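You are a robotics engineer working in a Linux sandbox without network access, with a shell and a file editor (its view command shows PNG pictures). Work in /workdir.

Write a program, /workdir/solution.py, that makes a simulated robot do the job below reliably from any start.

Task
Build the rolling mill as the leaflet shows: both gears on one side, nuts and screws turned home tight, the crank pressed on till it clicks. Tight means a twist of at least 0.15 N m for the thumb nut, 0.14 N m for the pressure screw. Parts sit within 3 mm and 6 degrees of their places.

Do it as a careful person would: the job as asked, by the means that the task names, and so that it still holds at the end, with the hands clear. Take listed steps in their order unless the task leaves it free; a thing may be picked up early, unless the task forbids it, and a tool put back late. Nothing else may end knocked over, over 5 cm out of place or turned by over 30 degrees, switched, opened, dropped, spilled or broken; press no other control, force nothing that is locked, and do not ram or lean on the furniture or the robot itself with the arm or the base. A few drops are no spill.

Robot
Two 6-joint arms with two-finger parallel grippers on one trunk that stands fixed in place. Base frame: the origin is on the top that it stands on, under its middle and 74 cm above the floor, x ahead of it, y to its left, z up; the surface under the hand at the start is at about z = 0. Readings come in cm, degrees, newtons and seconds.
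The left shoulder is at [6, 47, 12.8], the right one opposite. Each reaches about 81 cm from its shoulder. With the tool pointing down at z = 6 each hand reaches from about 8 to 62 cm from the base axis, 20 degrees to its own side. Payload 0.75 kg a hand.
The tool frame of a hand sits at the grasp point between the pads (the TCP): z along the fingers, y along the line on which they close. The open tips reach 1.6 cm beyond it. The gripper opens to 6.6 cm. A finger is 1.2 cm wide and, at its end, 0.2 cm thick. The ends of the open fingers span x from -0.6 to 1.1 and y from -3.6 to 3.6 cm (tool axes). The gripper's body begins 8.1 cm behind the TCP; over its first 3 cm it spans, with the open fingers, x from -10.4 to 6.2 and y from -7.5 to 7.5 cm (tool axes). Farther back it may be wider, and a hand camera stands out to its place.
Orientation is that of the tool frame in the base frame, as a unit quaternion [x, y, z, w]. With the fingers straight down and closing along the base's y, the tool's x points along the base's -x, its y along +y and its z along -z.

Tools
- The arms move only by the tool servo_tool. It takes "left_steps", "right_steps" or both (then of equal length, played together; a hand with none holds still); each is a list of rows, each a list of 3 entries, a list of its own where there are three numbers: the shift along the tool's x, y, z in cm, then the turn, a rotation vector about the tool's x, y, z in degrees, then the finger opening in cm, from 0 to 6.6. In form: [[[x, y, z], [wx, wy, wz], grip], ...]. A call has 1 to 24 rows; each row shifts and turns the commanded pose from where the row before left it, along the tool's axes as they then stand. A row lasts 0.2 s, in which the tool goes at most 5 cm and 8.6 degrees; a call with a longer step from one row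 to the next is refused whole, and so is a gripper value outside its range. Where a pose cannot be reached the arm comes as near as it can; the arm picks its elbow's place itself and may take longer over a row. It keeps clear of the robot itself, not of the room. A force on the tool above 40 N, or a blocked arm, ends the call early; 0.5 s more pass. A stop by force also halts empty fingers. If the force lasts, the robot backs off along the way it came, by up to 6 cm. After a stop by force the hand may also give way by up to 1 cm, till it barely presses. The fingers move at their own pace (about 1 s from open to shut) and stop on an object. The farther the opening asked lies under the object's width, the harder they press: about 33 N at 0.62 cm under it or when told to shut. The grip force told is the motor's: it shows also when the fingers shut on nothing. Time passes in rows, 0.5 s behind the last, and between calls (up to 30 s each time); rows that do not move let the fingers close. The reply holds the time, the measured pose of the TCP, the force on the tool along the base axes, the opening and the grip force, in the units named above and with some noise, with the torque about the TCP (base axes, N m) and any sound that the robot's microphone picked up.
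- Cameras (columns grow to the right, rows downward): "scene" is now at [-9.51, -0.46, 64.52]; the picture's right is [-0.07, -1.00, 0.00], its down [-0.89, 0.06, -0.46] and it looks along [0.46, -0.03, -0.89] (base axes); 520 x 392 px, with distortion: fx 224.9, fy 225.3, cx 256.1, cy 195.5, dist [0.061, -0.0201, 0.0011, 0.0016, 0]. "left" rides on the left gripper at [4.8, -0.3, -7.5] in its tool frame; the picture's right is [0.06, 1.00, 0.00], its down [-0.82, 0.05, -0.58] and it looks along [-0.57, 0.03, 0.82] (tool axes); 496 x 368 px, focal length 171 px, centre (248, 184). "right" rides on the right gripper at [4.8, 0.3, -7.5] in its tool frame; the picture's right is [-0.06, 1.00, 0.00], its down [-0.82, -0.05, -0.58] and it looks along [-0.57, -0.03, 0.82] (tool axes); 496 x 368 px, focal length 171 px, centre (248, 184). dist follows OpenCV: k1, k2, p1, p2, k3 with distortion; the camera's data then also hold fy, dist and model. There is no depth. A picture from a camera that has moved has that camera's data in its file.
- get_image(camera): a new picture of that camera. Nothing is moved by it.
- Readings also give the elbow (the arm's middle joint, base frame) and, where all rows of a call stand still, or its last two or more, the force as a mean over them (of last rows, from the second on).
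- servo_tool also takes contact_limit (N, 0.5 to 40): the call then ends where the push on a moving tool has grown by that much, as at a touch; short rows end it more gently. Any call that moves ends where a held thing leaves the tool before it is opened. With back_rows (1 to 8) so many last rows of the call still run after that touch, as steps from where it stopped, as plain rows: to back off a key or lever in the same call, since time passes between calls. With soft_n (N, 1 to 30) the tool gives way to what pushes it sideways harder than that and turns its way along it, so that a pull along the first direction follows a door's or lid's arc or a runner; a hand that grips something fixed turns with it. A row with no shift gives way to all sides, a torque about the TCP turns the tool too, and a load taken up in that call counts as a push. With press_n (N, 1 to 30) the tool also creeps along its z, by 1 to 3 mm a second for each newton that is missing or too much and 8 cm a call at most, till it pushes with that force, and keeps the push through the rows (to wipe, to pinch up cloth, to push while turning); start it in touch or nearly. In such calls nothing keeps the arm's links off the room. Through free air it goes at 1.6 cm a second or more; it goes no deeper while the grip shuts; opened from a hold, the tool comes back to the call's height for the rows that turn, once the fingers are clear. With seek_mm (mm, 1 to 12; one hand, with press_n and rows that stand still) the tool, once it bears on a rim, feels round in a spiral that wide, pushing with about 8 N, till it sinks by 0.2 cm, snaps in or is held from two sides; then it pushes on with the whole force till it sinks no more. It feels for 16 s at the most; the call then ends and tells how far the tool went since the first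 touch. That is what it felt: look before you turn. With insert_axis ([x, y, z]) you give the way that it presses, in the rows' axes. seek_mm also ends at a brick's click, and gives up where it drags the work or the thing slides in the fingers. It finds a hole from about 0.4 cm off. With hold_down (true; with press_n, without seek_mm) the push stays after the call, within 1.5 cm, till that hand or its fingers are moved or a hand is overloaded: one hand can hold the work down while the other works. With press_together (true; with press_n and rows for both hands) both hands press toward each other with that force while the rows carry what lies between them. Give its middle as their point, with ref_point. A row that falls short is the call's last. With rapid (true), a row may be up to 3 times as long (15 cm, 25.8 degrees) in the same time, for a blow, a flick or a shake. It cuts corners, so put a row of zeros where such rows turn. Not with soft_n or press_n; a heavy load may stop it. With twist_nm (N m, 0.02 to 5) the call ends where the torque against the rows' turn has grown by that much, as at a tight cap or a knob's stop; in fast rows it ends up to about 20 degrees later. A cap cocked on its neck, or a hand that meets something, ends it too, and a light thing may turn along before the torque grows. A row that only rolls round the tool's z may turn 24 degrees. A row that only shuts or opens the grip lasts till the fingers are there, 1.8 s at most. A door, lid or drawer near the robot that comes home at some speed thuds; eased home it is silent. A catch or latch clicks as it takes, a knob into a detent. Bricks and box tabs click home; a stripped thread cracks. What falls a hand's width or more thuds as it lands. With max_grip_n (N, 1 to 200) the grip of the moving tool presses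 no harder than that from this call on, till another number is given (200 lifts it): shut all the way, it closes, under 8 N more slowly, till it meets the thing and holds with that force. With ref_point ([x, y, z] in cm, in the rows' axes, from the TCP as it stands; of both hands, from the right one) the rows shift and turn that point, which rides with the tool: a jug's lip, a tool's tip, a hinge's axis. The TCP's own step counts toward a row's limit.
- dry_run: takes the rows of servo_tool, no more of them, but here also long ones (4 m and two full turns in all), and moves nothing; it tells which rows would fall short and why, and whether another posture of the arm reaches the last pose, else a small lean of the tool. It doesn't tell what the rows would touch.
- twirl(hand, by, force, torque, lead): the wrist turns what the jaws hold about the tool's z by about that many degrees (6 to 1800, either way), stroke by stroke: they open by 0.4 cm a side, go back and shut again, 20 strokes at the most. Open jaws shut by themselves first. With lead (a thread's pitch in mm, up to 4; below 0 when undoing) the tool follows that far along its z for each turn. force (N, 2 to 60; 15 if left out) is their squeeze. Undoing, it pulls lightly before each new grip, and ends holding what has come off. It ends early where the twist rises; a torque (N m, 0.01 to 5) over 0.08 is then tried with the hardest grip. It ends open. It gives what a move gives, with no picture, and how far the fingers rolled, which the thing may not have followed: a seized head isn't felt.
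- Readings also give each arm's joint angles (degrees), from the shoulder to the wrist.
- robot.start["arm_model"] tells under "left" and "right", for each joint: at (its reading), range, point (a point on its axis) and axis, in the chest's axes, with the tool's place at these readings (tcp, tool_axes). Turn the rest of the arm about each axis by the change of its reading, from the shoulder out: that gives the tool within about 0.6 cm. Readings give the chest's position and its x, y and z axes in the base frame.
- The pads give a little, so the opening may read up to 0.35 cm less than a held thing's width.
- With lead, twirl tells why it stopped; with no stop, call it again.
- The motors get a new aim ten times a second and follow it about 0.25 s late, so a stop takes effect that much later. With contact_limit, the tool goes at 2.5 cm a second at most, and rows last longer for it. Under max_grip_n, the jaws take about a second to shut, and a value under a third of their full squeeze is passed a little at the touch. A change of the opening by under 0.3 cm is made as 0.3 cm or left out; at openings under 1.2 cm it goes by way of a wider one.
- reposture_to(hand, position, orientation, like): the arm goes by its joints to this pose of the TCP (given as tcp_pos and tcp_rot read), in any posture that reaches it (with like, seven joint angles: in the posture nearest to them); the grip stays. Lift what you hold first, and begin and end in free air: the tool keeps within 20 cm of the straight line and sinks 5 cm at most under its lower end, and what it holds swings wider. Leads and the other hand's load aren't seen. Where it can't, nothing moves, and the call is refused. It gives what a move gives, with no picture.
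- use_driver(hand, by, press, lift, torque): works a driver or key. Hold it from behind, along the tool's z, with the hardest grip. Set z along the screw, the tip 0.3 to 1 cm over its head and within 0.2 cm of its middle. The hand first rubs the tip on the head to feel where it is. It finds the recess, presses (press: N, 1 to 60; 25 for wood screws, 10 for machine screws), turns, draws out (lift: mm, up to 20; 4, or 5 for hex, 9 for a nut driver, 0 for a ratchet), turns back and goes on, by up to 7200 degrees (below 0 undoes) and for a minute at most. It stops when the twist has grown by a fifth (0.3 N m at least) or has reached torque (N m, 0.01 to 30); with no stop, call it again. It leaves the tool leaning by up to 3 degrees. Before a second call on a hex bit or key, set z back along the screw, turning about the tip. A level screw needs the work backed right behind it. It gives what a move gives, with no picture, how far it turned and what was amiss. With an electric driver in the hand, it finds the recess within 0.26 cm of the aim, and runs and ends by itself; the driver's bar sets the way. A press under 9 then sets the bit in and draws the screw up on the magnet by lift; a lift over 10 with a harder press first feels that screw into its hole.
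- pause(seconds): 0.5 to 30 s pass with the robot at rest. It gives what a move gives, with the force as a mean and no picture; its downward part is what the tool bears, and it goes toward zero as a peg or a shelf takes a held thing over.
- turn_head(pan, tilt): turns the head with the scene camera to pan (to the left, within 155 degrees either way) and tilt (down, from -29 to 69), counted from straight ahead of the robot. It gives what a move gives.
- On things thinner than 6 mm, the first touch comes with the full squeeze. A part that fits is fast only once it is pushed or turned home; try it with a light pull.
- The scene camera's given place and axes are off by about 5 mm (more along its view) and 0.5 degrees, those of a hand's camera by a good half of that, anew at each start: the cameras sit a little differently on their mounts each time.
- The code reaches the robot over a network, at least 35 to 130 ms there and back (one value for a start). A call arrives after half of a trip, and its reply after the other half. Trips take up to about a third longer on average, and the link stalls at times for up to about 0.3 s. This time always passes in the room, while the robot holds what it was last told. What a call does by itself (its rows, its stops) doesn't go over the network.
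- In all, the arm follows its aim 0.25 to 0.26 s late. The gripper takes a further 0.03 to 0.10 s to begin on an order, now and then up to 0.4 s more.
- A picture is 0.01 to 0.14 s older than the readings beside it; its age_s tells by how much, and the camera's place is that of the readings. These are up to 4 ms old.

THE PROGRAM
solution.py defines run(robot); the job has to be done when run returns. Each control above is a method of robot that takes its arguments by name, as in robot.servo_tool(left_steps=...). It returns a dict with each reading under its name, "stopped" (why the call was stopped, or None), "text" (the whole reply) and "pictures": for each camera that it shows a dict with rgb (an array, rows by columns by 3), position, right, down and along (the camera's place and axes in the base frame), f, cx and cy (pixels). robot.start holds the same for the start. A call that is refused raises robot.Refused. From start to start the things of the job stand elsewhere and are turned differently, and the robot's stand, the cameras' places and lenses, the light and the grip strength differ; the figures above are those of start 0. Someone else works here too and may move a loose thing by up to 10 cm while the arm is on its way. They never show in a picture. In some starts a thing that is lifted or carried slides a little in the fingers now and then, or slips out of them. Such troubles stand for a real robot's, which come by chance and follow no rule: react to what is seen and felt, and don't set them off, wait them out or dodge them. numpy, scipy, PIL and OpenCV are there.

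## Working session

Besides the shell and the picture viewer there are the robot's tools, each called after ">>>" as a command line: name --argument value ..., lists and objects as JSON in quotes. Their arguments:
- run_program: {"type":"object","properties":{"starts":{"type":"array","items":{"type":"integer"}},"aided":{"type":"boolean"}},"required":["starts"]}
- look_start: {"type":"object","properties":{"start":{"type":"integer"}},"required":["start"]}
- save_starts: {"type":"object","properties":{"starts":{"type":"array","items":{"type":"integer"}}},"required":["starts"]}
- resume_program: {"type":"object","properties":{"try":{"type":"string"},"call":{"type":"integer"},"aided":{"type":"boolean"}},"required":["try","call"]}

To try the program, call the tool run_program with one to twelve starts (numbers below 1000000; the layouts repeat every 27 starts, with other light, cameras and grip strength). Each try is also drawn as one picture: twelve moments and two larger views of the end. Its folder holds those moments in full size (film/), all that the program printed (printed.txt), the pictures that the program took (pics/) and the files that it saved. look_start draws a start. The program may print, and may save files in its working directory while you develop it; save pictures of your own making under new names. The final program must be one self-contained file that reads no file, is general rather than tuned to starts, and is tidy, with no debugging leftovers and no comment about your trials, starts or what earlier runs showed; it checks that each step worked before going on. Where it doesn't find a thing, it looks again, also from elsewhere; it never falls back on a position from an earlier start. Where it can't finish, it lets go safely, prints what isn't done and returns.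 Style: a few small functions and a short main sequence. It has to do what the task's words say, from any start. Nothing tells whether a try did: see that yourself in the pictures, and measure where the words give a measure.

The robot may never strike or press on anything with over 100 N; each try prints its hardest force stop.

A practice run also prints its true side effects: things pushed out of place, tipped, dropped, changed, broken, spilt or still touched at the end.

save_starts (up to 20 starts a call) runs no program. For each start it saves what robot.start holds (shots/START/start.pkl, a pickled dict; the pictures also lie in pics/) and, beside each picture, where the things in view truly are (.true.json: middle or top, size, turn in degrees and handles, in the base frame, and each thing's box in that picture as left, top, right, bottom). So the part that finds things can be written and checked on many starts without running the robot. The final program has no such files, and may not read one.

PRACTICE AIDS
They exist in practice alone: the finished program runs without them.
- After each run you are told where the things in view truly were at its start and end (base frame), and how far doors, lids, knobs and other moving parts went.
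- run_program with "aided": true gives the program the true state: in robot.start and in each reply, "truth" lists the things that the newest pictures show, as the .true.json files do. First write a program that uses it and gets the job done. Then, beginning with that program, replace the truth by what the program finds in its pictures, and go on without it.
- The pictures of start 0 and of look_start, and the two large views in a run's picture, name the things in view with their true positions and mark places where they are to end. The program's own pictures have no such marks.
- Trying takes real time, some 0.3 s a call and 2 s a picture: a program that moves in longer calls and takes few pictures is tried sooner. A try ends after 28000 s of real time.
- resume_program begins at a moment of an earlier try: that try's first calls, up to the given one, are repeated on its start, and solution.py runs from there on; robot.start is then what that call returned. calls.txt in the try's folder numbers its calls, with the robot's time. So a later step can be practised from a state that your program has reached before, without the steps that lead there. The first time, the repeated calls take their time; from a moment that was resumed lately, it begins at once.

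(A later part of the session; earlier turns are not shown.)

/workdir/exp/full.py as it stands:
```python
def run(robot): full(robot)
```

```bash
cd /workdir; ls; wc -l src/*.py exp/h.py exp/full.py; cat build.sh; ls runs | tail -20
```

```text
build.sh
data.py
ed.py
exp
explib.py
geo.py
kin.py
lib.py
mon.sh
mont.py
old
parts.py
pics
putmlp.py
runs
shots
solution.py
src
start0
sub.py
t1.py
t10.py
t11.py
t12.py
t13.py
t14.py
t15.py
t16.py
t17.py
t18.py
t19.py
t2.py
t20.py
t21.py
t22.py
t23.py
t24.py
t25.py
t26.py
t27.py
t28.py
t29.py
t3.py
t30.py
t31.py
t32.py
t33.py
t34.py
t35.py
t36.py
t37.py
t38.py
t39.py
t4.py
t5.py
t6.py
t7.py
t8.py
t9.py
v
vw.py
  139 src/a_geom.py
   86 src/b_models.py
  217 src/c_vision.py
  215 src/d_arm.py
   55 src/dev.py
  115 src/e_find.py
  192 src/f_plan.py
  152 src/g_bench.py
  197 src/h_skills.py
  112 src/i_fasten.py
   59 src/y_main.py
   16 src/z_run.py
  123 exp/h.py
    1 exp/full.py
 1679 total
#!/bin/bash
# build.sh exp.py : development build; without argument: the final program
cd /workdir
if [ -z "$1" ]; then cat src/[a-z]_*.py > solution.py; else cat src/[a-y]_*.py src/dev.py "$@" > solution.py; fi
cat src/[a-y]_*.py src/dev.py > lib.py
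python3 -c "import ast;ast.parse(open('solution.py').read())"
026_start2
027_start2
028_start2
029_start2
030_start2
031_start2
032_start2
033_start0
033_start1
033_start3
033_start4
034_start3
035_start3
036_start1
036_start11
036_start13
036_start2
036_start6
036_start7
037_start7
```

```bash
cd /workdir; cat src/a_geom.py src/b_models.py src/c_vision.py
```

```text
"""Builds the rolling mill with two arms. Lengths are in cm; poses are 4x4 matrices."""
from collections import namedtuple
from functools import lru_cache
from itertools import islice, product

import cv2
import numpy as np
from scipy import ndimage
from scipy.optimize import least_squares
from scipy.spatial import ConvexHull
from scipy.spatial.transform import Rotation

# ---------------------------------------------------------------- geometry

X, Y, Z = np.eye(3)
RNG = np.random.default_rng(0)


class Trouble(Exception):
    """A step did not work."""


def norm(v):
    return np.linalg.norm(v, axis=-1)


def unit(v):
    return np.asarray(v, float) / np.maximum(norm(v), 1e-12)[..., None]


def angle(a, b):
    return np.degrees(np.arccos(np.clip(unit(a) @ unit(b), -1, 1)))


def pose(p=(0, 0, 0), R=np.eye(3)):
    T = np.eye(4)
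    T[:3, :3], T[:3, 3] = R, p
    return T


def twist(d):
    """The pose for a shift and a rotation vector."""
    return pose(d[:3], cv2.Rodrigues(np.array(d[3:], float))[0])


def untwist(T):
    return np.r_[T[:3, 3], Rotation.from_matrix(T[:3, :3]).as_rotvec()]


def shift(x=0, y=0, z=0):
    return pose([x, y, z])


def turn(x=0, y=0, z=0):
    return twist(np.radians([0, 0, 0, x, y, z]))


def inv(T):
    return pose(-T[:3, :3].T @ T[:3, 3], T[:3, :3].T)


def move(T, points):
    return np.asarray(points, float) @ T[:3, :3].T + T[:3, 3]


def spins(axis, step):
    return [turn(*axis * a) for a in range(0, 360, step)]


def axes(p, z, y):
    """The pose at p with this z axis and its y axis as near to y as can be."""
    x = unit(np.cross(y, z))
    return pose(p, np.c_[x, np.cross(unit(z), x), unit(z)])


def box(xs, ys, zs):
    return np.array([[x, y, z] for x in xs for y in ys for z in zs], float)


def prism(polygon, span, axis):
    return np.vstack([np.insert(np.array(polygon, float), axis, s, 1) for s in span])


def rod(radii, span, axis=2, at=(0, 0), sides=20):
    a = np.arange(sides) * 2 * np.pi / sides
    ring = np.c_[np.cos(a), np.sin(a)] * 2 / (1 + np.cos(np.pi / sides))
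    return np.vstack([prism(ring * r + at, [s], axis) for r, s in zip(np.broadcast_to(radii, len(span)), span)])


def mirrored(solids, axis):
    return solids + [s * (1 - 2 * np.eye(3)[axis]) for s in solids]


class Shape:
    """A union of convex solids, each of one colour, with points sampled along its edges."""

    def __init__(self, solids, colours=0, step=.2):
        self.solids, self.corners, self.colours = solids, np.vstack(solids), np.broadcast_to(colours, len(solids))
        self.centre = (self.corners.min(0) + self.corners.max(0)) / 2
        self.radius = norm(self.corners - self.centre).max()
        self.planes, rows = [], []
        for corners in solids:
            hull = ConvexHull(corners)
            normals = hull.equations[:, :3]
            self.planes.append(np.unique(hull.equations.round(5), axis=0))
            for (f, k), g in np.ndenumerate(hull.neighbors):
                if g > f and normals[f] @ normals[g] < .9999:
                    a, b = corners[np.delete(hull.simplices[f], k)]
                    n = max(1, round(norm(b - a) / step))
                    rows += [[a + (i + .5) / n * (b - a), unit(b - a), normals[f], normals[g]] for i in range(n)]
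        p, t, n1, n2 = np.array(rows).transpose(1, 0, 2)
        cos = (n1 * n2).sum(1)[:, None]
        d1, d2 = .02 * unit(cos * n1 - n2), .02 * unit(cos * n2 - n1)
        c1, c2, e1, e2 = (self.depth(p + d) > 0 for d in (d1 + n1 / 200, d2 + n2 / 200, n1 / 40 - d1, n2 / 40 - d2))
        keep = (~c1 & ~c2) | (~c1 & e1) | (~c2 & e2)
        self.edges = np.stack([p, t, n1, n2], 1)[keep]
        self.skin = np.vstack([self.corners, self.edges[:, 0]])
        self.girth = len(self.seen_from(self.centre + [20, 30, 60])[0])

    def depth(self, points):
        """How deep each point lies inside (negative outside)."""
        return np.max([-(points @ q[:, :3].T + q[:, 3]).max(1) for q in self.planes], 0)

    def hides(self, eye, points):
        points, hit = np.asarray(points), np.zeros(len(points), bool)
        for q in self.planes:
            rate = (points - eye) @ q[:, :3].T
            t = -(q[:, :3] @ eye + q[:, 3] + .015) / np.where(np.abs(rate) < 1e-9, 1e-9, rate)
            hit |= np.where(rate < 0, t, 0).max(1).clip(0) < np.where(rate >= 0, t, 1).min(1).clip(max=1)
        return hit

    def seen_from(self, eye):
        """The edge samples that show from there, and which of them are rims."""
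        p, _, n1, n2 = self.edges.transpose(1, 0, 2)
        a, b = (n1 * (eye - p)).sum(1), (n2 * (eye - p)).sum(1)
        k = np.flatnonzero((a * b < 0) | (((n1 * n2).sum(1) < .7) & (np.maximum(a, b) > 0)))
        k = k[~self.hides(eye, p[k])]
        return self.edges[k], (a * b < 0)[k]


# ---------------------------------------------------------------- the kit and the hand

def flanges(z0, z1):
    return mirrored(mirrored([box([1.555, 1.9], [1.07, 1.35], [z0, z1])], 1), 0)


def bearing_solids():
    groove = [(0, .92), (.39, 1.02), (.68, 1.31), (.78, 1.7)]
    wall = [(.78, 0), (1.555, 0), (1.555, 3.4), (1.03, 3.4), (.78, 3.1)]
    halves = [wall] + [[(p[0], 0), (q[0], 0), p, q] for p, q in zip(groove, groove[1:])]
    return mirrored([prism(h, [-1.35, 1.35], 1) for h in halves], 0) + flanges(0, 3.4)


def roller_solids(end):
    return [rod(1.7, [-2.9, 2.9], 1), rod(.75, [end, 6.08], 1, sides=14), rod(1.77, [6.08, 7.22], 1)]


def frame_solids():
    rounding = ((0, .35), (.1, .1), (.35, 0), (1.05, 0), (1.3, .1), (1.4, .35))
    plate = np.vstack([box([e - 7.5, 7.5 - e], [e - 6.6, 6.6 - e], [z]) for z, e in rounding])
    cheek = [box([-3.58, 3.58], [3.43, 5.37], [1.4, 7])] + mirrored([box([1.62, 3.58], [3.43, 5.37], [7, 15.6])], 0)
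    pins = [rod(.3 if x * y < 0 else .25, [15.6, 17.8 if x * y < 0 else 16.6], 2, (x, y), 10)
            for x in (-2.6, 2.6) for y in (-4.4, 4.4)]
    return [plate, box([-3, 3], [-3.43, 3.43], [1.4, 5.2])] + mirrored(cheek, 1) + pins


def cradles():
    return mirrored([box([x + s * .85, x + s * 1.55], [3.6, 5.2], [.8, 3.2]) for x in (-8.5, -2) for s in (-1, 1)], 1)


TABLE, WOOD, BRONZE, BRASS, BLACK, PALE, RED, TEAL = range(8)
SHAPES = {
    'table': Shape([box([-7, 80], [-62, 62], [-3, 0])], TABLE, 20),
    'frame': Shape(frame_solids(), [TEAL] * 8 + [PALE] * 4, .3),
    'fittings board': Shape([box([-13, 13], [-10.5, 10.5], [0, .8])]
                            + [rod(1.2, [.8, 3], 2, (9.5, y), 12) for y in (.8, 7.2)], WOOD, .4),
    'roller board': Shape([box([-12, 12], [-9.5, 9.5], [0, .8])] + cradles(), WOOD, .4),
    'leaflet': Shape([prism([(-9.65, 0), (-9.35, 0), (5, 26.5), (4.7, 26.5)], [-21, 21], 1),
                      box([-9.4, 9.65], [-21, 21], [0, .3])], PALE, .6),
    'robot': Shape([rod(5, [0, 4]), rod(3.8, [4, 9]), np.vstack([rod(3, [9]), rod(3, [40], 2, (-6, 0))])] + mirrored(
        [move(shift(6, 47) @ turn(z=22.5), rod(10.6, [0, 1], sides=8)), rod([6.5, 6.5, 6], [1, 8, 16], 2, (6, 47), 12)], 1),
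        BLACK, .5),
    'bearing': Shape(bearing_solids(), BRONZE, .15),
    'block': Shape([box([-1.555, 1.555], [-1.35, 1.35], [1, 2.2]), box([-.75, .75], [-1.35, 1.35], [0, 1])]
                   + flanges(1, 2.2), BLACK, .15),
    'drive roller': Shape(roller_solids(-6.17) + [rod(.56, [-7.7, -6.17], 1, sides=12)], [PALE, PALE, BLACK, PALE]),
    'top roller': Shape(roller_solids(-5.8), [PALE, PALE, BLACK]),
    'bridge': Shape([box([-1.36, 1.36], [-3.3, 3.3], [0, 1.4])] + mirrored(
        [box([-3.6, 3.6], [3.3, 5.5], [0, 1.4]), rod(.82, [1.4, 1.8], 2, (0, 4.4), 16)], 1), [TEAL] + [TEAL, BRASS] * 2),
    'nut': Shape([rod(.8, [0, .35], sides=16), rod(1.1, [.35, 1.41], sides=16)]
                 + [rod(.3, [z, z + .03], sides=8) for z in (-.03, 1.41)], BRASS, .15),
    'screw': Shape([rod([.3, .4, .4], [0, .1, 4.8], sides=12), rod(1.5, [4.8, 5.8]), rod(1.22, [5.8, 6])],
                   [PALE, PALE, RED], .15),
    'crank': Shape([rod(1.17, [0, 2.05]), box([1, 6.75], [-.73, .73], [1.13, 1.84]),
                    rod([.8, 1.17, 1.17, .8], [1.9, 2.2, 6.95, 7.25], 2, (6, 0), 16)], [BLACK, BLACK, RED]),
}
SHAPES['bridged frame'] = Shape(frame_solids() + [s + 15.6 * Z for s in SHAPES['bridge'].solids],
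                                [*SHAPES['frame'].colours, *SHAPES['bridge'].colours], .3)

FINGER = np.vstack([box([-.15, .88], [0, .06], [1.63]), box([-1.52, 1.67], [.38, 2.06], [-2.53])])
FINGER_ROOT = np.vstack([rod(1, [.38, 6], 1, (.9, -3.8), 12), box([-2.1], [.25, 6], [-3.2]),
                         box([-2.5, 1.9], [.2, 6], [-7])])


def fingers(opening, solids=(FINGER, FINGER_ROOT)):
    return mirrored([s + Y * opening / 2 for s in solids], 1)


@lru_cache(None)
def hand(opening):
    """What a hand can bump into things with: fingers, rail, two cameras and wrist."""
    root = box([-2.4, 2.8], [.4, 2.7], [-5.5, -8])
    finger = [np.vstack([FINGER, box([-.25, .95], [.22], [1.6])]), np.vstack([FINGER[4:], root])]
    body = [box([-2.7, 2.7], [-7.5, 7.5], [-7.7, -12]), box([2.7, 6.3], [-1.9, 1.9], [-7.3, -11]),
            box([-11.6, -2.7], [-2.3, 2.3], [-8.3, -14]), rod(4, [-12, -23], sides=8)]
    return Shape(fingers(opening, finger) + body, BLACK, .45)


def fingertips(opening):
    """The edges of the fingers that show clearly in their own hand's camera."""
    tips = Shape(fingers(opening, [FINGER]), BLACK, .1)
    x, y, z = tips.edges[:, 0].T
    tips.edges = tips.edges[(z > -2.2) & ~((x > .9) & (np.abs(y) < opening / 2 + .39) & (z < .9))]
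    return tips


# ---------------------------------------------------------------- pictures

# A small colour model: from a pixel's hue and brightness, against the table's, to the shares of the eight materials.
COLOUR_FEATURES = np.float32([
    [-.66, -1.02, .15, -2.14, -.24, 2.08, -.43, .54, -.76, -1.68],
    [-5.58, .26, -3.41, -2.01, -2.01, -2.85, .44, -3.97, -1.71, 1.7],
    [1.7, 4.19, -3.28, 1.7, 4.33, -2.11, 7.15, -4.34, -8.34, -.98],
    [.3, 2.56, -4, -1.13, -.14, -.8, -2.15, -2.46, -.17, -.78],
    [-.51, .3, -.3, .07, -.3, .31, .08, .46, .3, .28],
    [.12, .42, -.41, .18, .21, .03, -.2, 0, .2, -.36],
])
COLOUR_CLASSES = np.float32([
    [-2.5, 5, 3.4, -.5, -3.5, -1.7, -5.2, 2.1, -6.2, -3.9],
    [0, -2.7, -2.3, -.9, 1.2, 4.6, 2.3, -2.8, 1.6, 1.3],
    [-3.1, -1.7, -4.3, 1.4, .1, 1, -2.3, -3.8, -.1, 3.6],
    [-2.3, -4.9, -1.7, 1.3, -1.5, -2.5, -1.3, 1.9, 2.1, 1.6],
    [2.7, .6, 2.3, 1.7, -.1, 1.6, 4.6, -.2, 1.7, .7],
    [3.2, 1.9, 2.1, -4, 2.3, -.7, .7, .9, -.7, -1],
    [1.5, 1.3, -2.3, -.6, 4.6, -1, .9, -.4, -.8, -.7],
    [.5, .5, 2.9, 1.5, -3.1, -1.4, .3, 2.3, 2.4, -1.6],
])


def colour_shares(image, wood):
    r, g, b = np.float32(np.log(image + 4) - wood).reshape(-1, 3).T
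    light = np.float32([1, 3 * (wood[0] - wood[2] - .4), 3 * (wood.mean() - 4.8)]) @ COLOUR_FEATURES[[0, 4, 5]]
    hidden = COLOUR_FEATURES[1:4].T @ [r - b, 2 * r - 3 * g + b, (r + g + b) / 3] + light[:, None]
    odds = np.exp(COLOUR_CLASSES @ np.tanh(hidden))
    return (odds / odds.sum(0)).reshape(8, *image.shape[:2])


def sample(image, uv):
    uv = np.asarray(uv, np.float32)
    values = cv2.remap(image, uv.reshape(len(uv), -1, 2), None, cv2.INTER_LINEAR)
    return values.reshape(uv.shape[:-1] + image.shape[2:])


class Picture:
    """A picture with its camera's pose T; `free` marks the pixels that the hand does not cover."""

    def __init__(self, data):
        R = Rotation.from_matrix(np.c_[data['right'], data['down'], data['along']]).as_matrix()
        self.T, self.rgb = pose(data['position'], R), data['rgb']
        self.f = np.array([data['f'], data.get('fy', data['f'])])
        self.c = np.array([data['cx'], data['cy']]) - .5
        self.dist = np.array(data.get('dist', np.zeros(5)), float)
        self.smooth = cv2.GaussianBlur(self.rgb.astype(np.float32), (0, 0), .6)
        self.free = np.ones(self.rgb.shape[:2], np.uint8)
        self.shares = None

    def wood_tone(self):
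        """The colour of the lit table top, against which all other colours are judged."""
        uv = self.project(np.mgrid[0:45:.5, -40:40:.5, :1].reshape(3, -1).T)[:, None]
        tone = np.log(sample(self.smooth, uv)[sample(self.free, uv) > 0] + 4)
        tone = tone[np.abs(tone[:, 0] - tone[:, 2] - .65) < .55]
        return np.median(tone[tone.mean(1) > np.percentile(tone.mean(1), 60)], 0)

    def read_colours(self, wood):
        """Nothing can be told of black parts in front of the black robot."""
        self.shares = colour_shares(self.smooth, wood)
        self.shares[BLACK, self.silhouette(SHAPES['robot'].solids, pose()) > 0] = .5

    def project(self, points):
        p = (points - self.T[:3, 3]) @ self.T[:3, :3]
        xy = p[:, :2] / np.maximum(p[:, 2:], .1)
        if self.dist.any():
            k1, k2, p1, p2, _ = self.dist
            r = np.minimum((xy ** 2).sum(1, keepdims=True), 4)
            xy = xy * (1 + r * (k1 + r * k2) + 2 * xy @ [[p2], [p1]]) + r * [p2, p1]
        return xy * self.f + self.c

    def sees(self, points):
        return sample(self.free, self.project(points)[:, None])[:, 0] > 0

    def paint(self, shape, T):
        """The shape's colour at each pixel of a window round it (-1 beside it), and the window's corner."""
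        points = move(T, shape.corners)
        uv = self.project(points).clip(-400, 900)
        corner, cuts = np.floor(uv.min(0)) - 4, np.cumsum([0] + [len(s) for s in shape.solids])
        window = np.full((np.ceil(uv.max(0)) - corner + 5).astype(int)[::-1], -1, np.int16)
        pixels = np.round((uv - corner) * 8).astype(np.int32)
        for k in np.argsort(-np.add.reduceat(norm(points - self.T[:3, 3]), cuts[:-1]) / np.diff(cuts)):
            cv2.fillConvexPoly(window, cv2.convexHull(pixels[cuts[k]:cuts[k + 1]]), int(shape.colours[k]), shift=3)
        return window, corner

    def silhouette(self, solids, T):
        mask = np.zeros_like(self.free)
        for corners in solids:
            points = move(T, corners)
            if ((points - self.T[:3, 3]) @ self.T[:3, 2]).max() > .3:
                uv = np.round(self.project(points).clip(-3000, 3000) * 8).astype(np.int32)
                cv2.fillConvexPoly(mask, cv2.convexHull(uv), 1, shift=3)
        return mask

    def crop(self, corner, size, colours):
        """A window of the free pixels and of these colours' shares."""
        return [cv2.warpAffine(layer, np.c_[np.eye(2), -corner], tuple(map(int, size[::-1])), flags=cv2.INTER_NEAREST)
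                for layer in [self.free] + [self.shares[colour] for colour in colours]]

    def votes(self, shape, T, offsets):
        """For each offset of the shape: the pixels in it that have its colour, less those that have not."""
        window, corner = self.paint(shape, T)
        centre = move(T, shape.centre)
        shifts = self.project(centre + offsets) - self.project(centre[None])
        r = min(int(np.abs(shifts).max()) + 1, 80)
        free, *shares = self.crop(corner - r, np.add(window.shape, 2 * r), set(shape.colours))
        total = sum(cv2.matchTemplate((2 * share - 1) * free, np.float32(window == colour), cv2.TM_CCORR)
                    for colour, share in zip(set(shape.colours), shares))
        return sample(total, shifts[:, None] + r)[:, 0]

    def outline(self, shape, T, others=()):
        """The shape's visible edge points, their pixels, their outward normals there and which are rims."""
        eye = self.T[:3, 3]
        edges, rim = shape.seen_from(move(inv(T), eye))
        if not len(edges):
            return np.zeros((0, 3)), np.zeros((0, 2)), np.zeros((0, 2)), rim
        p, t, n1, n2 = edges.transpose(1, 0, 2)
        uv, along, out = (self.project(move(T, p + .05 * d)) for d in (0, t, n1 + n2))
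        normals = unit(along - uv) @ [[0, 1], [-1, 0]]
        normals *= np.where((normals * (out - uv)).sum(1) < 0, -1, 1)[:, None]
        depth = (move(T, p) - eye) @ self.T[:3, 2]
        ok = (depth > 1) & (norm(along - uv) * depth > .01 * self.f[0]) & self.sees(move(T, p))
        for other in others:
            ok &= ~other.shape.hides(move(inv(other.T), eye), move(inv(other.T) @ T, p))
        return p[ok], uv[ok], normals[ok], rim[ok]

    def nearest_edges(self, uv, normals, rim, colours, reach):
        """How far along each normal the nearest step in the picture lies, and how clear it is (0 to 1)."""
        r = max(2.5 * reach, 2)
        d = np.arange(-r - 1.5, r + 1.51, .5)
        lines = uv[:, None] + d[:, None] * normals[:, None]
        side = (normals @ [[0, 1], [-1, 0]])[:, None]
        profile = sum(sample(self.smooth, lines + k * side) for k in (-1, 0, 1)) / 3
        g = norm(profile[:, 3:-1] - profile[:, 1:-3]) * (sample(self.free, lines[:, 2:-2]) > 0)
        before, here, after = g[:, :-2], g[:, 1:-1], g[:, 2:]
        clear = (here >= after) * (here > before) * here ** 2 / (here ** 2 + 25)
        weight = np.exp(-.3 * (d[3:-3] / reach) ** 2)
        if self.shares is not None:
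            own = sum(sample(self.shares[colour], lines) for colour in set(colours))
            weight = weight * (1 + 3 * rim[:, None] * (own[:, :-6] - own[:, 6:]).clip(-.2, 1))
        k = np.arange(len(uv)), (clear * weight).argmax(1)
        fine = .25 * (before - after)[k] / np.minimum((before - 2 * here + after)[k], -1e-6)
        return d[3:-3][k[1]] + fine.clip(-.5, .5), clear[k]


Fit = namedtuple('Fit', 'T match evidence')  # match: the share of rims found; evidence: all edges found, less those missed


def fit(pictures, shape, T, spread=(2, 2, 2, .15, .15, .15), reaches=(4, 3, 2, 1.5, 1, 1), others=(), pivot=None):
    """Moves the shape from about T onto the pictures' edges. The spread of its shift and turn is along the pivot's axes."""
    P = inv(T) @ (pose(move(T, shape.centre)) if pivot is None else pivot)
    start, prior = T @ P, np.diag(1 / np.square(spread))
    for reach in reaches:
        rows = []
        for picture in pictures:
            p, uv, normals, rim = picture.outline(shape, T, others)
            if len(p):
                C, p = inv(picture.T) @ T @ P, move(inv(P), p)
                seen = move(C, p)
                a = normals * picture.f / seen[:, 2:]
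                G = np.c_[a, -(a * seen[:, :2]).sum(1) / seen[:, 2]] @ C[:3, :3]
                rows.append((np.c_[G, np.cross(p, G)], *picture.nearest_edges(uv, normals, rim, shape.colours, reach), rim))
        if sum(row[3].sum() for row in rows) < 10:
            return Fit(T, 0, 0)
        J, gap, clear, rim = map(np.concatenate, zip(*rows))
        off, step = untwist(inv(start) @ T @ P), np.zeros(6)
        for _ in range(4):
            weight = clear / (reach ** 2 + ((gap - J @ step) / .4) ** 2)
            step = np.linalg.solve(J.T @ (J * weight[:, None]) + prior, J.T @ (weight * gap) - prior @ off)
        T = T @ P @ twist(step) @ inv(P)
    miss = np.abs(gap - J @ step)
    return Fit(T, np.mean((clear * (miss < .7))[rim]), np.sum(clear * (miss < 1) - .25) / (shape.girth * len(pictures)))


def contrast(pictures, shape, T):
    """How much more of the shape's colours there is in its outline than round it, up to 1."""
    sums = np.zeros((2, 2))
    for picture in pictures:
        window, corner = picture.paint(shape, T)
        free, *shares = picture.crop(corner, window.shape, set(shape.colours))
        near, far = (cv2.dilate(np.uint8(window >= 0), np.ones((k, k), np.uint8)) for k in (3, 9))
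        own = sum(share * (window == colour) for colour, share in zip(set(shape.colours), shares))
        sums += [[(mask * free * values).sum(), (mask * free).sum()]
                 for mask, values in ((window >= 0, own), (far - near, sum(shares)))]
    return np.subtract(*(sums[:, 0] / (sums[:, 1] + 1)))


def score(pictures, shape, found):
    return (found.evidence + contrast(pictures, shape, found.T)) / 2


def lattice(reach, step):
    return np.stack(np.meshgrid(*(np.arange(-(r // step), r // step + 1) * step for r in reach)), -1).reshape(-1, 3)


def best_pose(pictures, shape, guesses, offsets, keep=4, **options):
    """Tries each guess with each offset by its colours and fits the best of them. Gives pose and score."""
    votes = np.array([sum(picture.votes(shape, T, offsets) for picture in pictures) for T in guesses])
    fits = [fit(pictures, shape, pose(offsets[votes[k].argmax()]) @ guesses[k], **options)
            for k in np.argsort(-votes.max(1))[:keep]]
    return max(((f.T, score(pictures, shape, f)) for f in fits), key=lambda found: found[1])


def colour_spots(pictures, colours, size, grid, known):
    """The places in a grid that most pictures show in these colours, the likeliest first. Known things are left out."""
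    points, total, weights = grid.reshape(-1, 3), 0, 0
    for picture in pictures:
        uv = picture.project(points).reshape(len(grid), -1, 2)
        explained = picture.silhouette([move(t.T, s) for t in known for s in t.shape.solids], pose())
        weight = sample(picture.free * (1 - cv2.dilate(explained, np.ones((5, 5), np.uint8))), uv).ravel()
        weight = weight / np.maximum(norm(points - picture.T[:3, 3]), 20) ** 3
        total, weights = total + weight * sample(picture.shares[colours].sum(0), uv).ravel(), weights + weight
    value = (total / (weights + .3 * 20. ** -3)) ** 2
    value = ndimage.gaussian_filter(value.reshape(grid.shape[:3]), size / norm(points[1] - points[0]), mode='constant')
    peaks = np.flatnonzero((value == ndimage.maximum_filter(value, 5)) & (value > .08))
    return points[peaks[np.argsort(-value.ravel()[peaks])]]
```

```bash
cd /workdir; cat src/d_arm.py src/e_find.py
```

```text
# ---------------------------------------------------------------- the arms

UPPER_ARM, FOREARM, HAND, ELBOW_OFFSET = 30.594, 30., 19.97, np.arctan(.2)
LOWEST, HIGHEST, SLACK = np.radians([[-170, -101, 24, -160, 9, -170], [170, 68, 176, 160, 124, 170], [2, 2, 9, 8, 3, 5]])
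DEAD_BAND, MOST_DROOP = np.radians([[.15, .62, .36, .15, .18, .2], [0, 1.5, 1.5, 0, .7, 0]])
CALIBRATION_SPREAD = np.r_[np.radians([1.2, .5, .5, 3, 2, 2.5]), .8, .6, .1, np.radians([.2, .2]),
                           .04, .04, .04, np.radians([.15, .15, .15])]
OPEN = 6.6
PAD, TIP, CAMERA = np.array([[.37, 0, .93], [.37, 0, 1.63], [4.8, 0, -7.5]])  # in the tool's axes


def about(axis, radians):
    return cv2.Rodrigues(axis * radians)[0]


def down(x, y, z, heading=0, lean=0):
    """A tool pose with the fingers down, leaning by `lean` toward `heading`, where its camera looks."""
    return shift(x, y, z) @ turn(z=heading) @ turn(y=180 - lean)


class Arm:
    """One arm. It learns where its tool truly is, and leads each joint through its friction."""

    def __init__(self, robot, side):
        self.robot, self.side, self.sign = robot, side, 1 if side == 'left' else -1
        self.shoulder = np.add(robot.start['chest position'], robot.start['arm_model'][side]['point'][1])
        self.errors, self.sightings = np.zeros(len(CALIBRATION_SPREAD)), []
        self.note(robot.start)
        self.aim, self.goal, self.droop, self.way = self.q, self.q, np.zeros(6), np.zeros(6)
        self.grip, self.load, self.width, self.wood = OPEN, None, 0, None
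        self.told_mount = self.mount = inv(self.forward(self.q)) @ Picture(robot.start['pictures'][side]).T

    # Kinematics as read from the motors.

    def forward(self, q):
        waist, forearm = about(Z, q[0]), about(Y, q[1] + q[2])
        wrist = self.elbow(q) + waist @ forearm[:, 2] * FOREARM
        R = waist @ forearm @ about(Z, q[3]) @ about(Y, q[4]) @ about(Z, q[5])
        return pose(wrist + HAND * R[:, 2], R)

    def elbow(self, q):
        return self.shoulder + about(Z, q[0]) @ about(Y, q[1] + ELBOW_OFFSET)[:, 2] * UPPER_ARM

    def backward(self, T, near):
        """The joint angles for a tool pose, with the wrist turned like `near`."""
        x, y, z = wrist = T[:3, 3] - HAND * T[:3, 2] - self.shoulder
        bend = np.arccos(np.clip((wrist @ wrist - UPPER_ARM ** 2 - FOREARM ** 2) / (2 * UPPER_ARM * FOREARM), -1, 1))
        lift = np.arctan2(np.hypot(x, y), z) - np.arctan2(FOREARM * np.sin(bend), UPPER_ARM + FOREARM * np.cos(bend))
        R = (about(Z, np.arctan2(y, x)) @ about(Y, lift + bend)).T @ T[:3, :3]
        sign = 1 if R[0, 2] * np.cos(near[3]) + R[1, 2] * np.sin(near[3]) >= 0 else -1
        roll, pitch = np.arctan2(sign * R[1, 2], sign * R[0, 2]), sign * np.arccos(np.clip(R[2, 2], -1, 1))
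        rest = (about(Z, roll) @ about(Y, pitch)).T @ R
        return np.array([np.arctan2(y, x), lift - ELBOW_OFFSET, bend + ELBOW_OFFSET, roll, pitch,
                         np.arctan2(rest[1, 0], rest[0, 0])])

    # True kinematics: the joints' zero errors, their sag and a shift of the base are added.

    def joint_errors(self, q, errors):
        reach = np.sin(q[1] + q[2])
        return errors[:6] + np.r_[0, errors[9] * (reach + np.sin(q[1] + ELBOW_OFFSET) - 1.3), errors[10] * (reach - .8), 0, 0, 0]

    def tool_at(self, q, errors):
        return pose(errors[6:9]) @ self.forward(q + self.joint_errors(q, errors))

    def camera_at(self, q, errors):
        return self.tool_at(q, errors) @ self.mount @ twist(errors[11:])

    def joints_for(self, T, near=np.zeros(6)):
        q = self.backward(pose(-self.errors[6:9]) @ T, near)
        return q - self.joint_errors(q - self.errors[:6], self.errors)

    def within_reach(self, q, slack=0):
        """Inside the joints' ranges or no farther out than now, with the left elbow kept in from the wall."""
        inside = (np.minimum(LOWEST, self.goal - .01) + slack < q) & (q < np.maximum(HIGHEST, self.goal + .01) - slack)
        wall = max(abs(self.shoulder[1]) + 8, self.elbow(self.goal)[1] + .2) - 25 * np.min(slack).clip(max=0)
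        return inside.all() and self.elbow(q)[1] < wall

    def gap_to_base(self, q, points):
        """How far points of the hand are from the space round the arm's base that the robot keeps it out of."""
        x, y, z = (move(self.forward(q), points) - self.shoulder * (1 - Z)).T
        return np.max([np.hypot(x, y) - 11.2, .25 * x - .97 * self.sign * y - 10.05, z - 9], 0).min()

    @property
    def tool(self):
        return self.tool_at(self.q, self.errors)

    def calibrate(self, q, camera, at):
        """Learns the errors from one more true camera pose, which was measured on a thing at `at`."""
        self.sightings.append((q, inv(camera) @ pose(at), pose(-np.array(at))))

        def misfit(errors):
            gaps = [untwist(A @ self.camera_at(joints, errors) @ B) for joints, B, A in self.sightings]
            return np.r_[np.ravel(gaps / np.repeat([.05, .004], 3)), errors / CALIBRATION_SPREAD]
        self.errors = least_squares(misfit, self.errors, x_scale=CALIBRATION_SPREAD, loss='soft_l1', f_scale=2,
                                    max_nfev=6).x

    # Readings and pictures.

    def note(self, reply):
        self.reply, self.opening = reply, reply[self.side + '_opening']
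        T = pose(reply[self.side + '_tcp_pos'], Rotation.from_quat(reply[self.side + '_tcp_rot']).as_matrix())
        self.q = self.backward(T, np.radians(reply[self.side + '_joint angles'][1:]) * -self.sign)
        return reply

    def look(self):
        picture = Picture(self.robot.get_image(camera=self.side)['pictures'][self.side])
        picture.q = self.backward(picture.T @ inv(self.told_mount), self.q)
        picture.T, picture.tool = self.camera_at(picture.q, self.errors), self.tool_at(picture.q, self.errors)
        covered = picture.silhouette(fingers(self.opening), picture.T @ inv(self.mount))
        covered[310:] = 1
        picture.free = cv2.erode(1 - covered, np.ones((5, 5), np.uint8), borderValue=0)
        self.wood = picture.wood_tone() if self.wood is None else self.wood
        picture.read_colours(self.wood)
        return picture

    def find_mount(self):
        """Measures where the camera truly sits on the hand, from the open fingers' edges."""
        picture = self.look()
        picture.T, picture.free, picture.shares = self.mount, np.ones_like(picture.free), None
        hand, match, _ = fit([picture], fingertips(self.opening), pose(), (.3, .3, .3, .004, .004, .004),
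                          (10, 8, 8, 6, 6, 4, 3, 2, 1.5, 1, 1), pivot=pose())
        self.mount = inv(hand) @ self.mount
        return match

    # Motion.

    def line(self, start, T, step):
        """Joint angles along the straight way from the joint angles `start` to the tool pose T."""
        end, begin = self.joints_for(T, start), self.tool_at(start, self.errors)[:3, 3]
        count = int(max(norm(T[:3, 3] - begin) / step, np.degrees(np.abs(end - start)).max() / min(6, 4 * step))) + 1
        path = []
        for t in np.arange(1, count + 1) / count:
            q = start + t * (end - start)
            path.append(self.joints_for(pose(begin + t * (T[:3, 3] - begin), self.tool_at(q, self.errors)[:3, :3]), q))
        return path

    def path(self, start, poses, step):
        path = [start]
        for T in poses:
            path += self.line(path[-1], T, step)
        return path[1:]

    def rows_to(self, aim):
        """The servo rows that take the commanded pose to these joint angles."""
        start, end = self.forward(self.aim), self.forward(aim)
        d = untwist(inv(start) @ end)
        count = int(max(norm(d[:3]) / 4.9, np.degrees(norm(d[3:])) / 8.5)) + 1
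        self.aim = aim
        return [[(about(d[3:], -k / count) @ d[:3] / count).tolist(), np.degrees(d[3:] / count).tolist(), self.grip]
                for k in range(count)]

    def follow(self, path, learn=1, **options):
        """Moves through joint angles and learns from the miss: a small one is droop, the rest lies in the commanded pose."""
        rows, rest = [], self.droop - np.clip(self.droop, -MOST_DROOP, MOST_DROOP)
        self.aim, self.droop = self.aim + rest, self.droop - rest
        for q in path:
            self.way = np.clip(self.way + np.degrees(q - self.goal) / .15, -1, 1)
            rows += self.rows_to(q - self.droop + DEAD_BAND * self.way)
            self.goal = q
        arrived = self.play(rows, **options)
        if learn and arrived:
            self.droop, self.goal = self.droop + learn * np.clip(self.q - self.goal, -.04, .04), self.q
        self.check_load()
        return arrived

    def play(self, rows, **options):
        """Tells whether all rows ran in full. If not, the robot has set the commanded pose to where the arm got."""
        for k in range(0, len(rows), 24):
            reply = self.note(self.robot.servo_tool(**{self.side + '_steps': rows[k:k + 24]}, **options))
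            if reply['stopped'] or 'out of reach' in reply['text']:
                self.aim, self.goal, self.way = self.q - self.droop * (not reply['stopped']), self.q, np.zeros(6)
                return False
        return True

    def go(self, *poses, step=3., **options):
        path = self.path(self.goal, poses, step)
        if not all(self.within_reach(q, -.02) for q in path):
            raise Trouble(f'the {self.side} arm cannot reach there')
        return self.follow(path, **options)

    def set_grip(self, opening, **options):
        self.grip = float(np.clip(opening, 0, OPEN))
        self.play([[[0, 0, 0], [0, 0, 0], self.grip]], **options)

    def roll(self, degrees, rate=24, **options):
        """Turns the last joint alone. Tells whether it got there."""
        count = int(abs(degrees) / rate) + 1
        self.aim, self.goal = (q + [0, 0, 0, 0, 0, np.radians(degrees)] for q in (self.aim, self.goal))
        return self.play([[[0, 0, 0], [0, 0, degrees / count], self.grip]] * count, **options)

    def twist(self):
        """The torque against a turn to the right about the fingers."""
        return -self.tool[:3, 2] @ self.reply[self.side + '_moment']

    def offset(self, T):
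        """How far the load, or else the pads, are from where the tool pose T would have them."""
        return ((self.tool - T) @ np.r_[self.load.T[:3, 3] if self.load else PAD, 1])[:3]

    def aim_at(self, T, way, tolerance=.035):
        """Comes up to a pose along `way`, again and again till the joints' friction leaves the tool on that line."""
        side = unit(np.cross(way, T[:3, 3] - self.shoulder))
        for k in range(12):
            if not self.go(pose(.5 * side - 1.6 * way) @ T, pose(-.6 * way) @ T, T, step=.7, learn=max(.35, 1 / (k + 1))):
                raise Trouble(f'something stops the {self.side} arm')
            if norm(np.cross(self.offset(T), way)) < tolerance + .004 * k and abs(self.offset(T) @ way) < .15:
                return

    def holds(self, width):
        return abs(self.opening + .1 - width) < .35

    def check_load(self):
        if self.load and not self.holds(self.width):
            kind, self.load, self.width = self.load.kind, self.load if self.opening > .3 else None, self.opening + .1
            raise Trouble(f'the {kind} has slipped')


# ---------------------------------------------------------------- finding things

class Thing:
    def __init__(self, kind, T, score=1, shape=None):
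        self.kind, self.shape, self.T, self.score = kind, shape or SHAPES[kind], T, score

    @property
    def centre(self):
        return move(self.T, self.shape.centre)

    def holds(self, points, margin=0):
        return self.shape.depth(move(inv(self.T), points)) > -margin


LEVEL, STILL = (2, 2, 2, 1e-4, 1e-4, .15), (.05, .05, .05, 1e-4, 1e-4, .003)
Look = namedtuple('Look', 'colours size mark ups alike')
LOOKS = {  # the colours, size and place of a patch that marks a part; what points up at rest; turns that change nothing
    'crank': Look([RED], .9, (6, 0, 4.6), [Y, -Y], [pose()]),
    'bridge': Look([TEAL, BRASS], 2, (0, 0, .7), [Z, -Z], spins(Z, 180)),
    'drive roller': Look([PALE], 1.2, (0, 0, 0), [Z], spins(Y, 15)),
    'top roller': Look([PALE], 1.2, (0, 0, 0), [Z], spins(Y, 15)),
    'bearing': Look([BRONZE], 1, (0, 0, 1.7), [Z, -Z, X, Y], spins(Z, 180)),
    'nut': Look([BRASS], .6, (0, 0, .8), [Z, -Z, X], spins(Z, 15)),
    'block': Look([BLACK], .9, (0, 0, 1.4), [Z, -Z, X, Y, unit([.87, 0, 1])], spins(Z, 180)),
    'screw': Look([PALE, RED], .7, (0, 0, 5.3), [Z, -Z, X], spins(Z, 15)),
}


def raised(up):
    """The turn that makes this direction of a shape point up."""
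    return inv(axes((0, 0, 0), up, Y if abs(up[1]) < .5 else Z))


def distinct(kind, poses):
    """These poses without those that are turned like an earlier one."""
    alike, kept = np.array(LOOKS[kind].alike)[:, :3, :3], []
    for T in poses:
        if all((T[:3, :3] @ alike * K[:3, :3]).sum((1, 2)).max() < 2.98 for K in kept):
            kept.append(T)
    return kept


def nearest_views(pictures, point, count=5):
    seeing = [p for p in pictures if p.sees(point + box(*[[-1.3, 1.3]] * 3)).all()]
    return sorted(seeing, key=lambda p: norm(p.T[:3, 3] - point))[:count]


def identify(kind, pictures, spot, *hints):
    """The pose that best explains a spot as this kind of part: at rest, or else tilted."""
    look, shape, views = LOOKS[kind], SHAPES[kind], nearest_views(pictures, spot)
    if not views:
        return Thing(kind, pose(spot), 0)
    reach = max(1.25, 1.5 * look.size)
    offsets = lattice((reach, reach, reach), reach / 4.1)
    mark = pose(look.mark)
    rests = [distinct(kind, [pose(spot) @ S @ raised(up) @ inv(mark) for S in spins(Z, 15)]) for up in look.ups]
    found = [best_pose(views, shape, guesses, offsets, spread=LEVEL) for guesses in rests]
    T, plain = max(found, key=lambda f: f[1])
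    tilts = [F @ mark @ turn(*RNG.normal(0, 20, 3)) @ inv(mark) for F, _ in found + [(T, 0)] * 3 for _ in range(20)]
    tilted, better = max(best_pose(views, shape, tilts, offsets / 2, 6), best_pose(views, shape, [T, *hints], offsets / 4),
                         key=lambda f: f[1])
    return Thing(kind, tilted, better) if better > plain + .05 else Thing(kind, T, plain)


def find(kind, count, pictures, known):
    """Up to so many parts of a kind, among things that are known already."""
    look, found, known = LOOKS[kind], [], [thing for thing in known if thing.shape.colours[0] not in (TABLE, WOOD)]
    grid = np.mgrid[-6:52:.5, -42:42:.5, .5:7.1:.5].transpose(1, 2, 3, 0)
    for spot in colour_spots(pictures, look.colours, look.size, grid, known)[:count + 5]:
        if not any(t.holds([spot], .3)[0] and t.score > .45 for t in found):
            found.append(identify(kind, pictures, spot))
    best = []
    for thing in sorted(found, key=lambda t: -t.score):
        if thing.score > .25 and -.5 < move(thing.T, thing.shape.corners)[:, 2].min() < 1.6 and not any(other.holds([thing.centre, move(thing.T, look.mark)]).any() for other in known + best):
            best.append(thing)
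    return best[:count]


def name_rollers(rollers, pictures):
    """The drive roller is the one with a splined end."""
    if len(rollers) < 2:
        return []
    spline = Shape(SHAPES['drive roller'].solids[-1:], PALE)
    top, drive = sorted(rollers, key=lambda r: contrast(nearest_views(pictures, move(r.T, spline.centre)), spline, r.T))
    return [top, Thing('drive roller', drive.T, drive.score)]


def is_gone(thing, pictures):
    views = nearest_views(pictures, thing.centre)
    return len(views) > 1 and best_pose(views, thing.shape, [thing.T], lattice((.3, .3, 0), .1))[1] < .25


def refind(thing, pictures, doubt, **options):
    """Fits a thing that is within about so many centimetres along each axis of where it is believed to be."""
    middle = pose(thing.centre)
    guesses = [middle @ turn(*RNG.normal(0, [doubt[2], doubt[2], 3 * doubt[0] - 2 * doubt[2]])) @ inv(middle) @ thing.T for _ in range(8)]
    T, _ = best_pose(pictures, thing.shape, guesses, lattice(doubt, doubt[0] / 6), reaches=(6, 4, 3, 2, 1.5, 1), **options)
    return max((fit(pictures, thing.shape, start, **options) for start in (T, thing.T)), key=lambda f: f.match + f.evidence)


FIXTURES = {  # where to search for the big things: middle and reach of the search, and turns
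    'frame': ((18, 0), (12, 12), range(-90, 90, 10)),
    'fittings board': ((14, -23), (8, 8), range(-180, 180, 10)),
    'roller board': ((14, 23), (8, 8), range(-180, 180, 10)),
    'leaflet': ((46, 0), (8, 24), range(-36, 37, 12)),
}


def find_fixture(kind, picture):
    middle, reach, yaws = FIXTURES[kind]
    guesses = [pose(p + [*middle, 0]) @ turn(z=yaw) for p in lattice((*reach, 0), 4) for yaw in yaws]
    return Thing(kind, *best_pose([picture], SHAPES[kind], guesses, lattice((2, 2, 0), .4), 999 if kind == 'leaflet' else 8,
                                  spread=(5, 5, 1e-3, 1e-4, 1e-4, .2), reaches=(8, 6, 4, 3, 2, 1, 1)))
```

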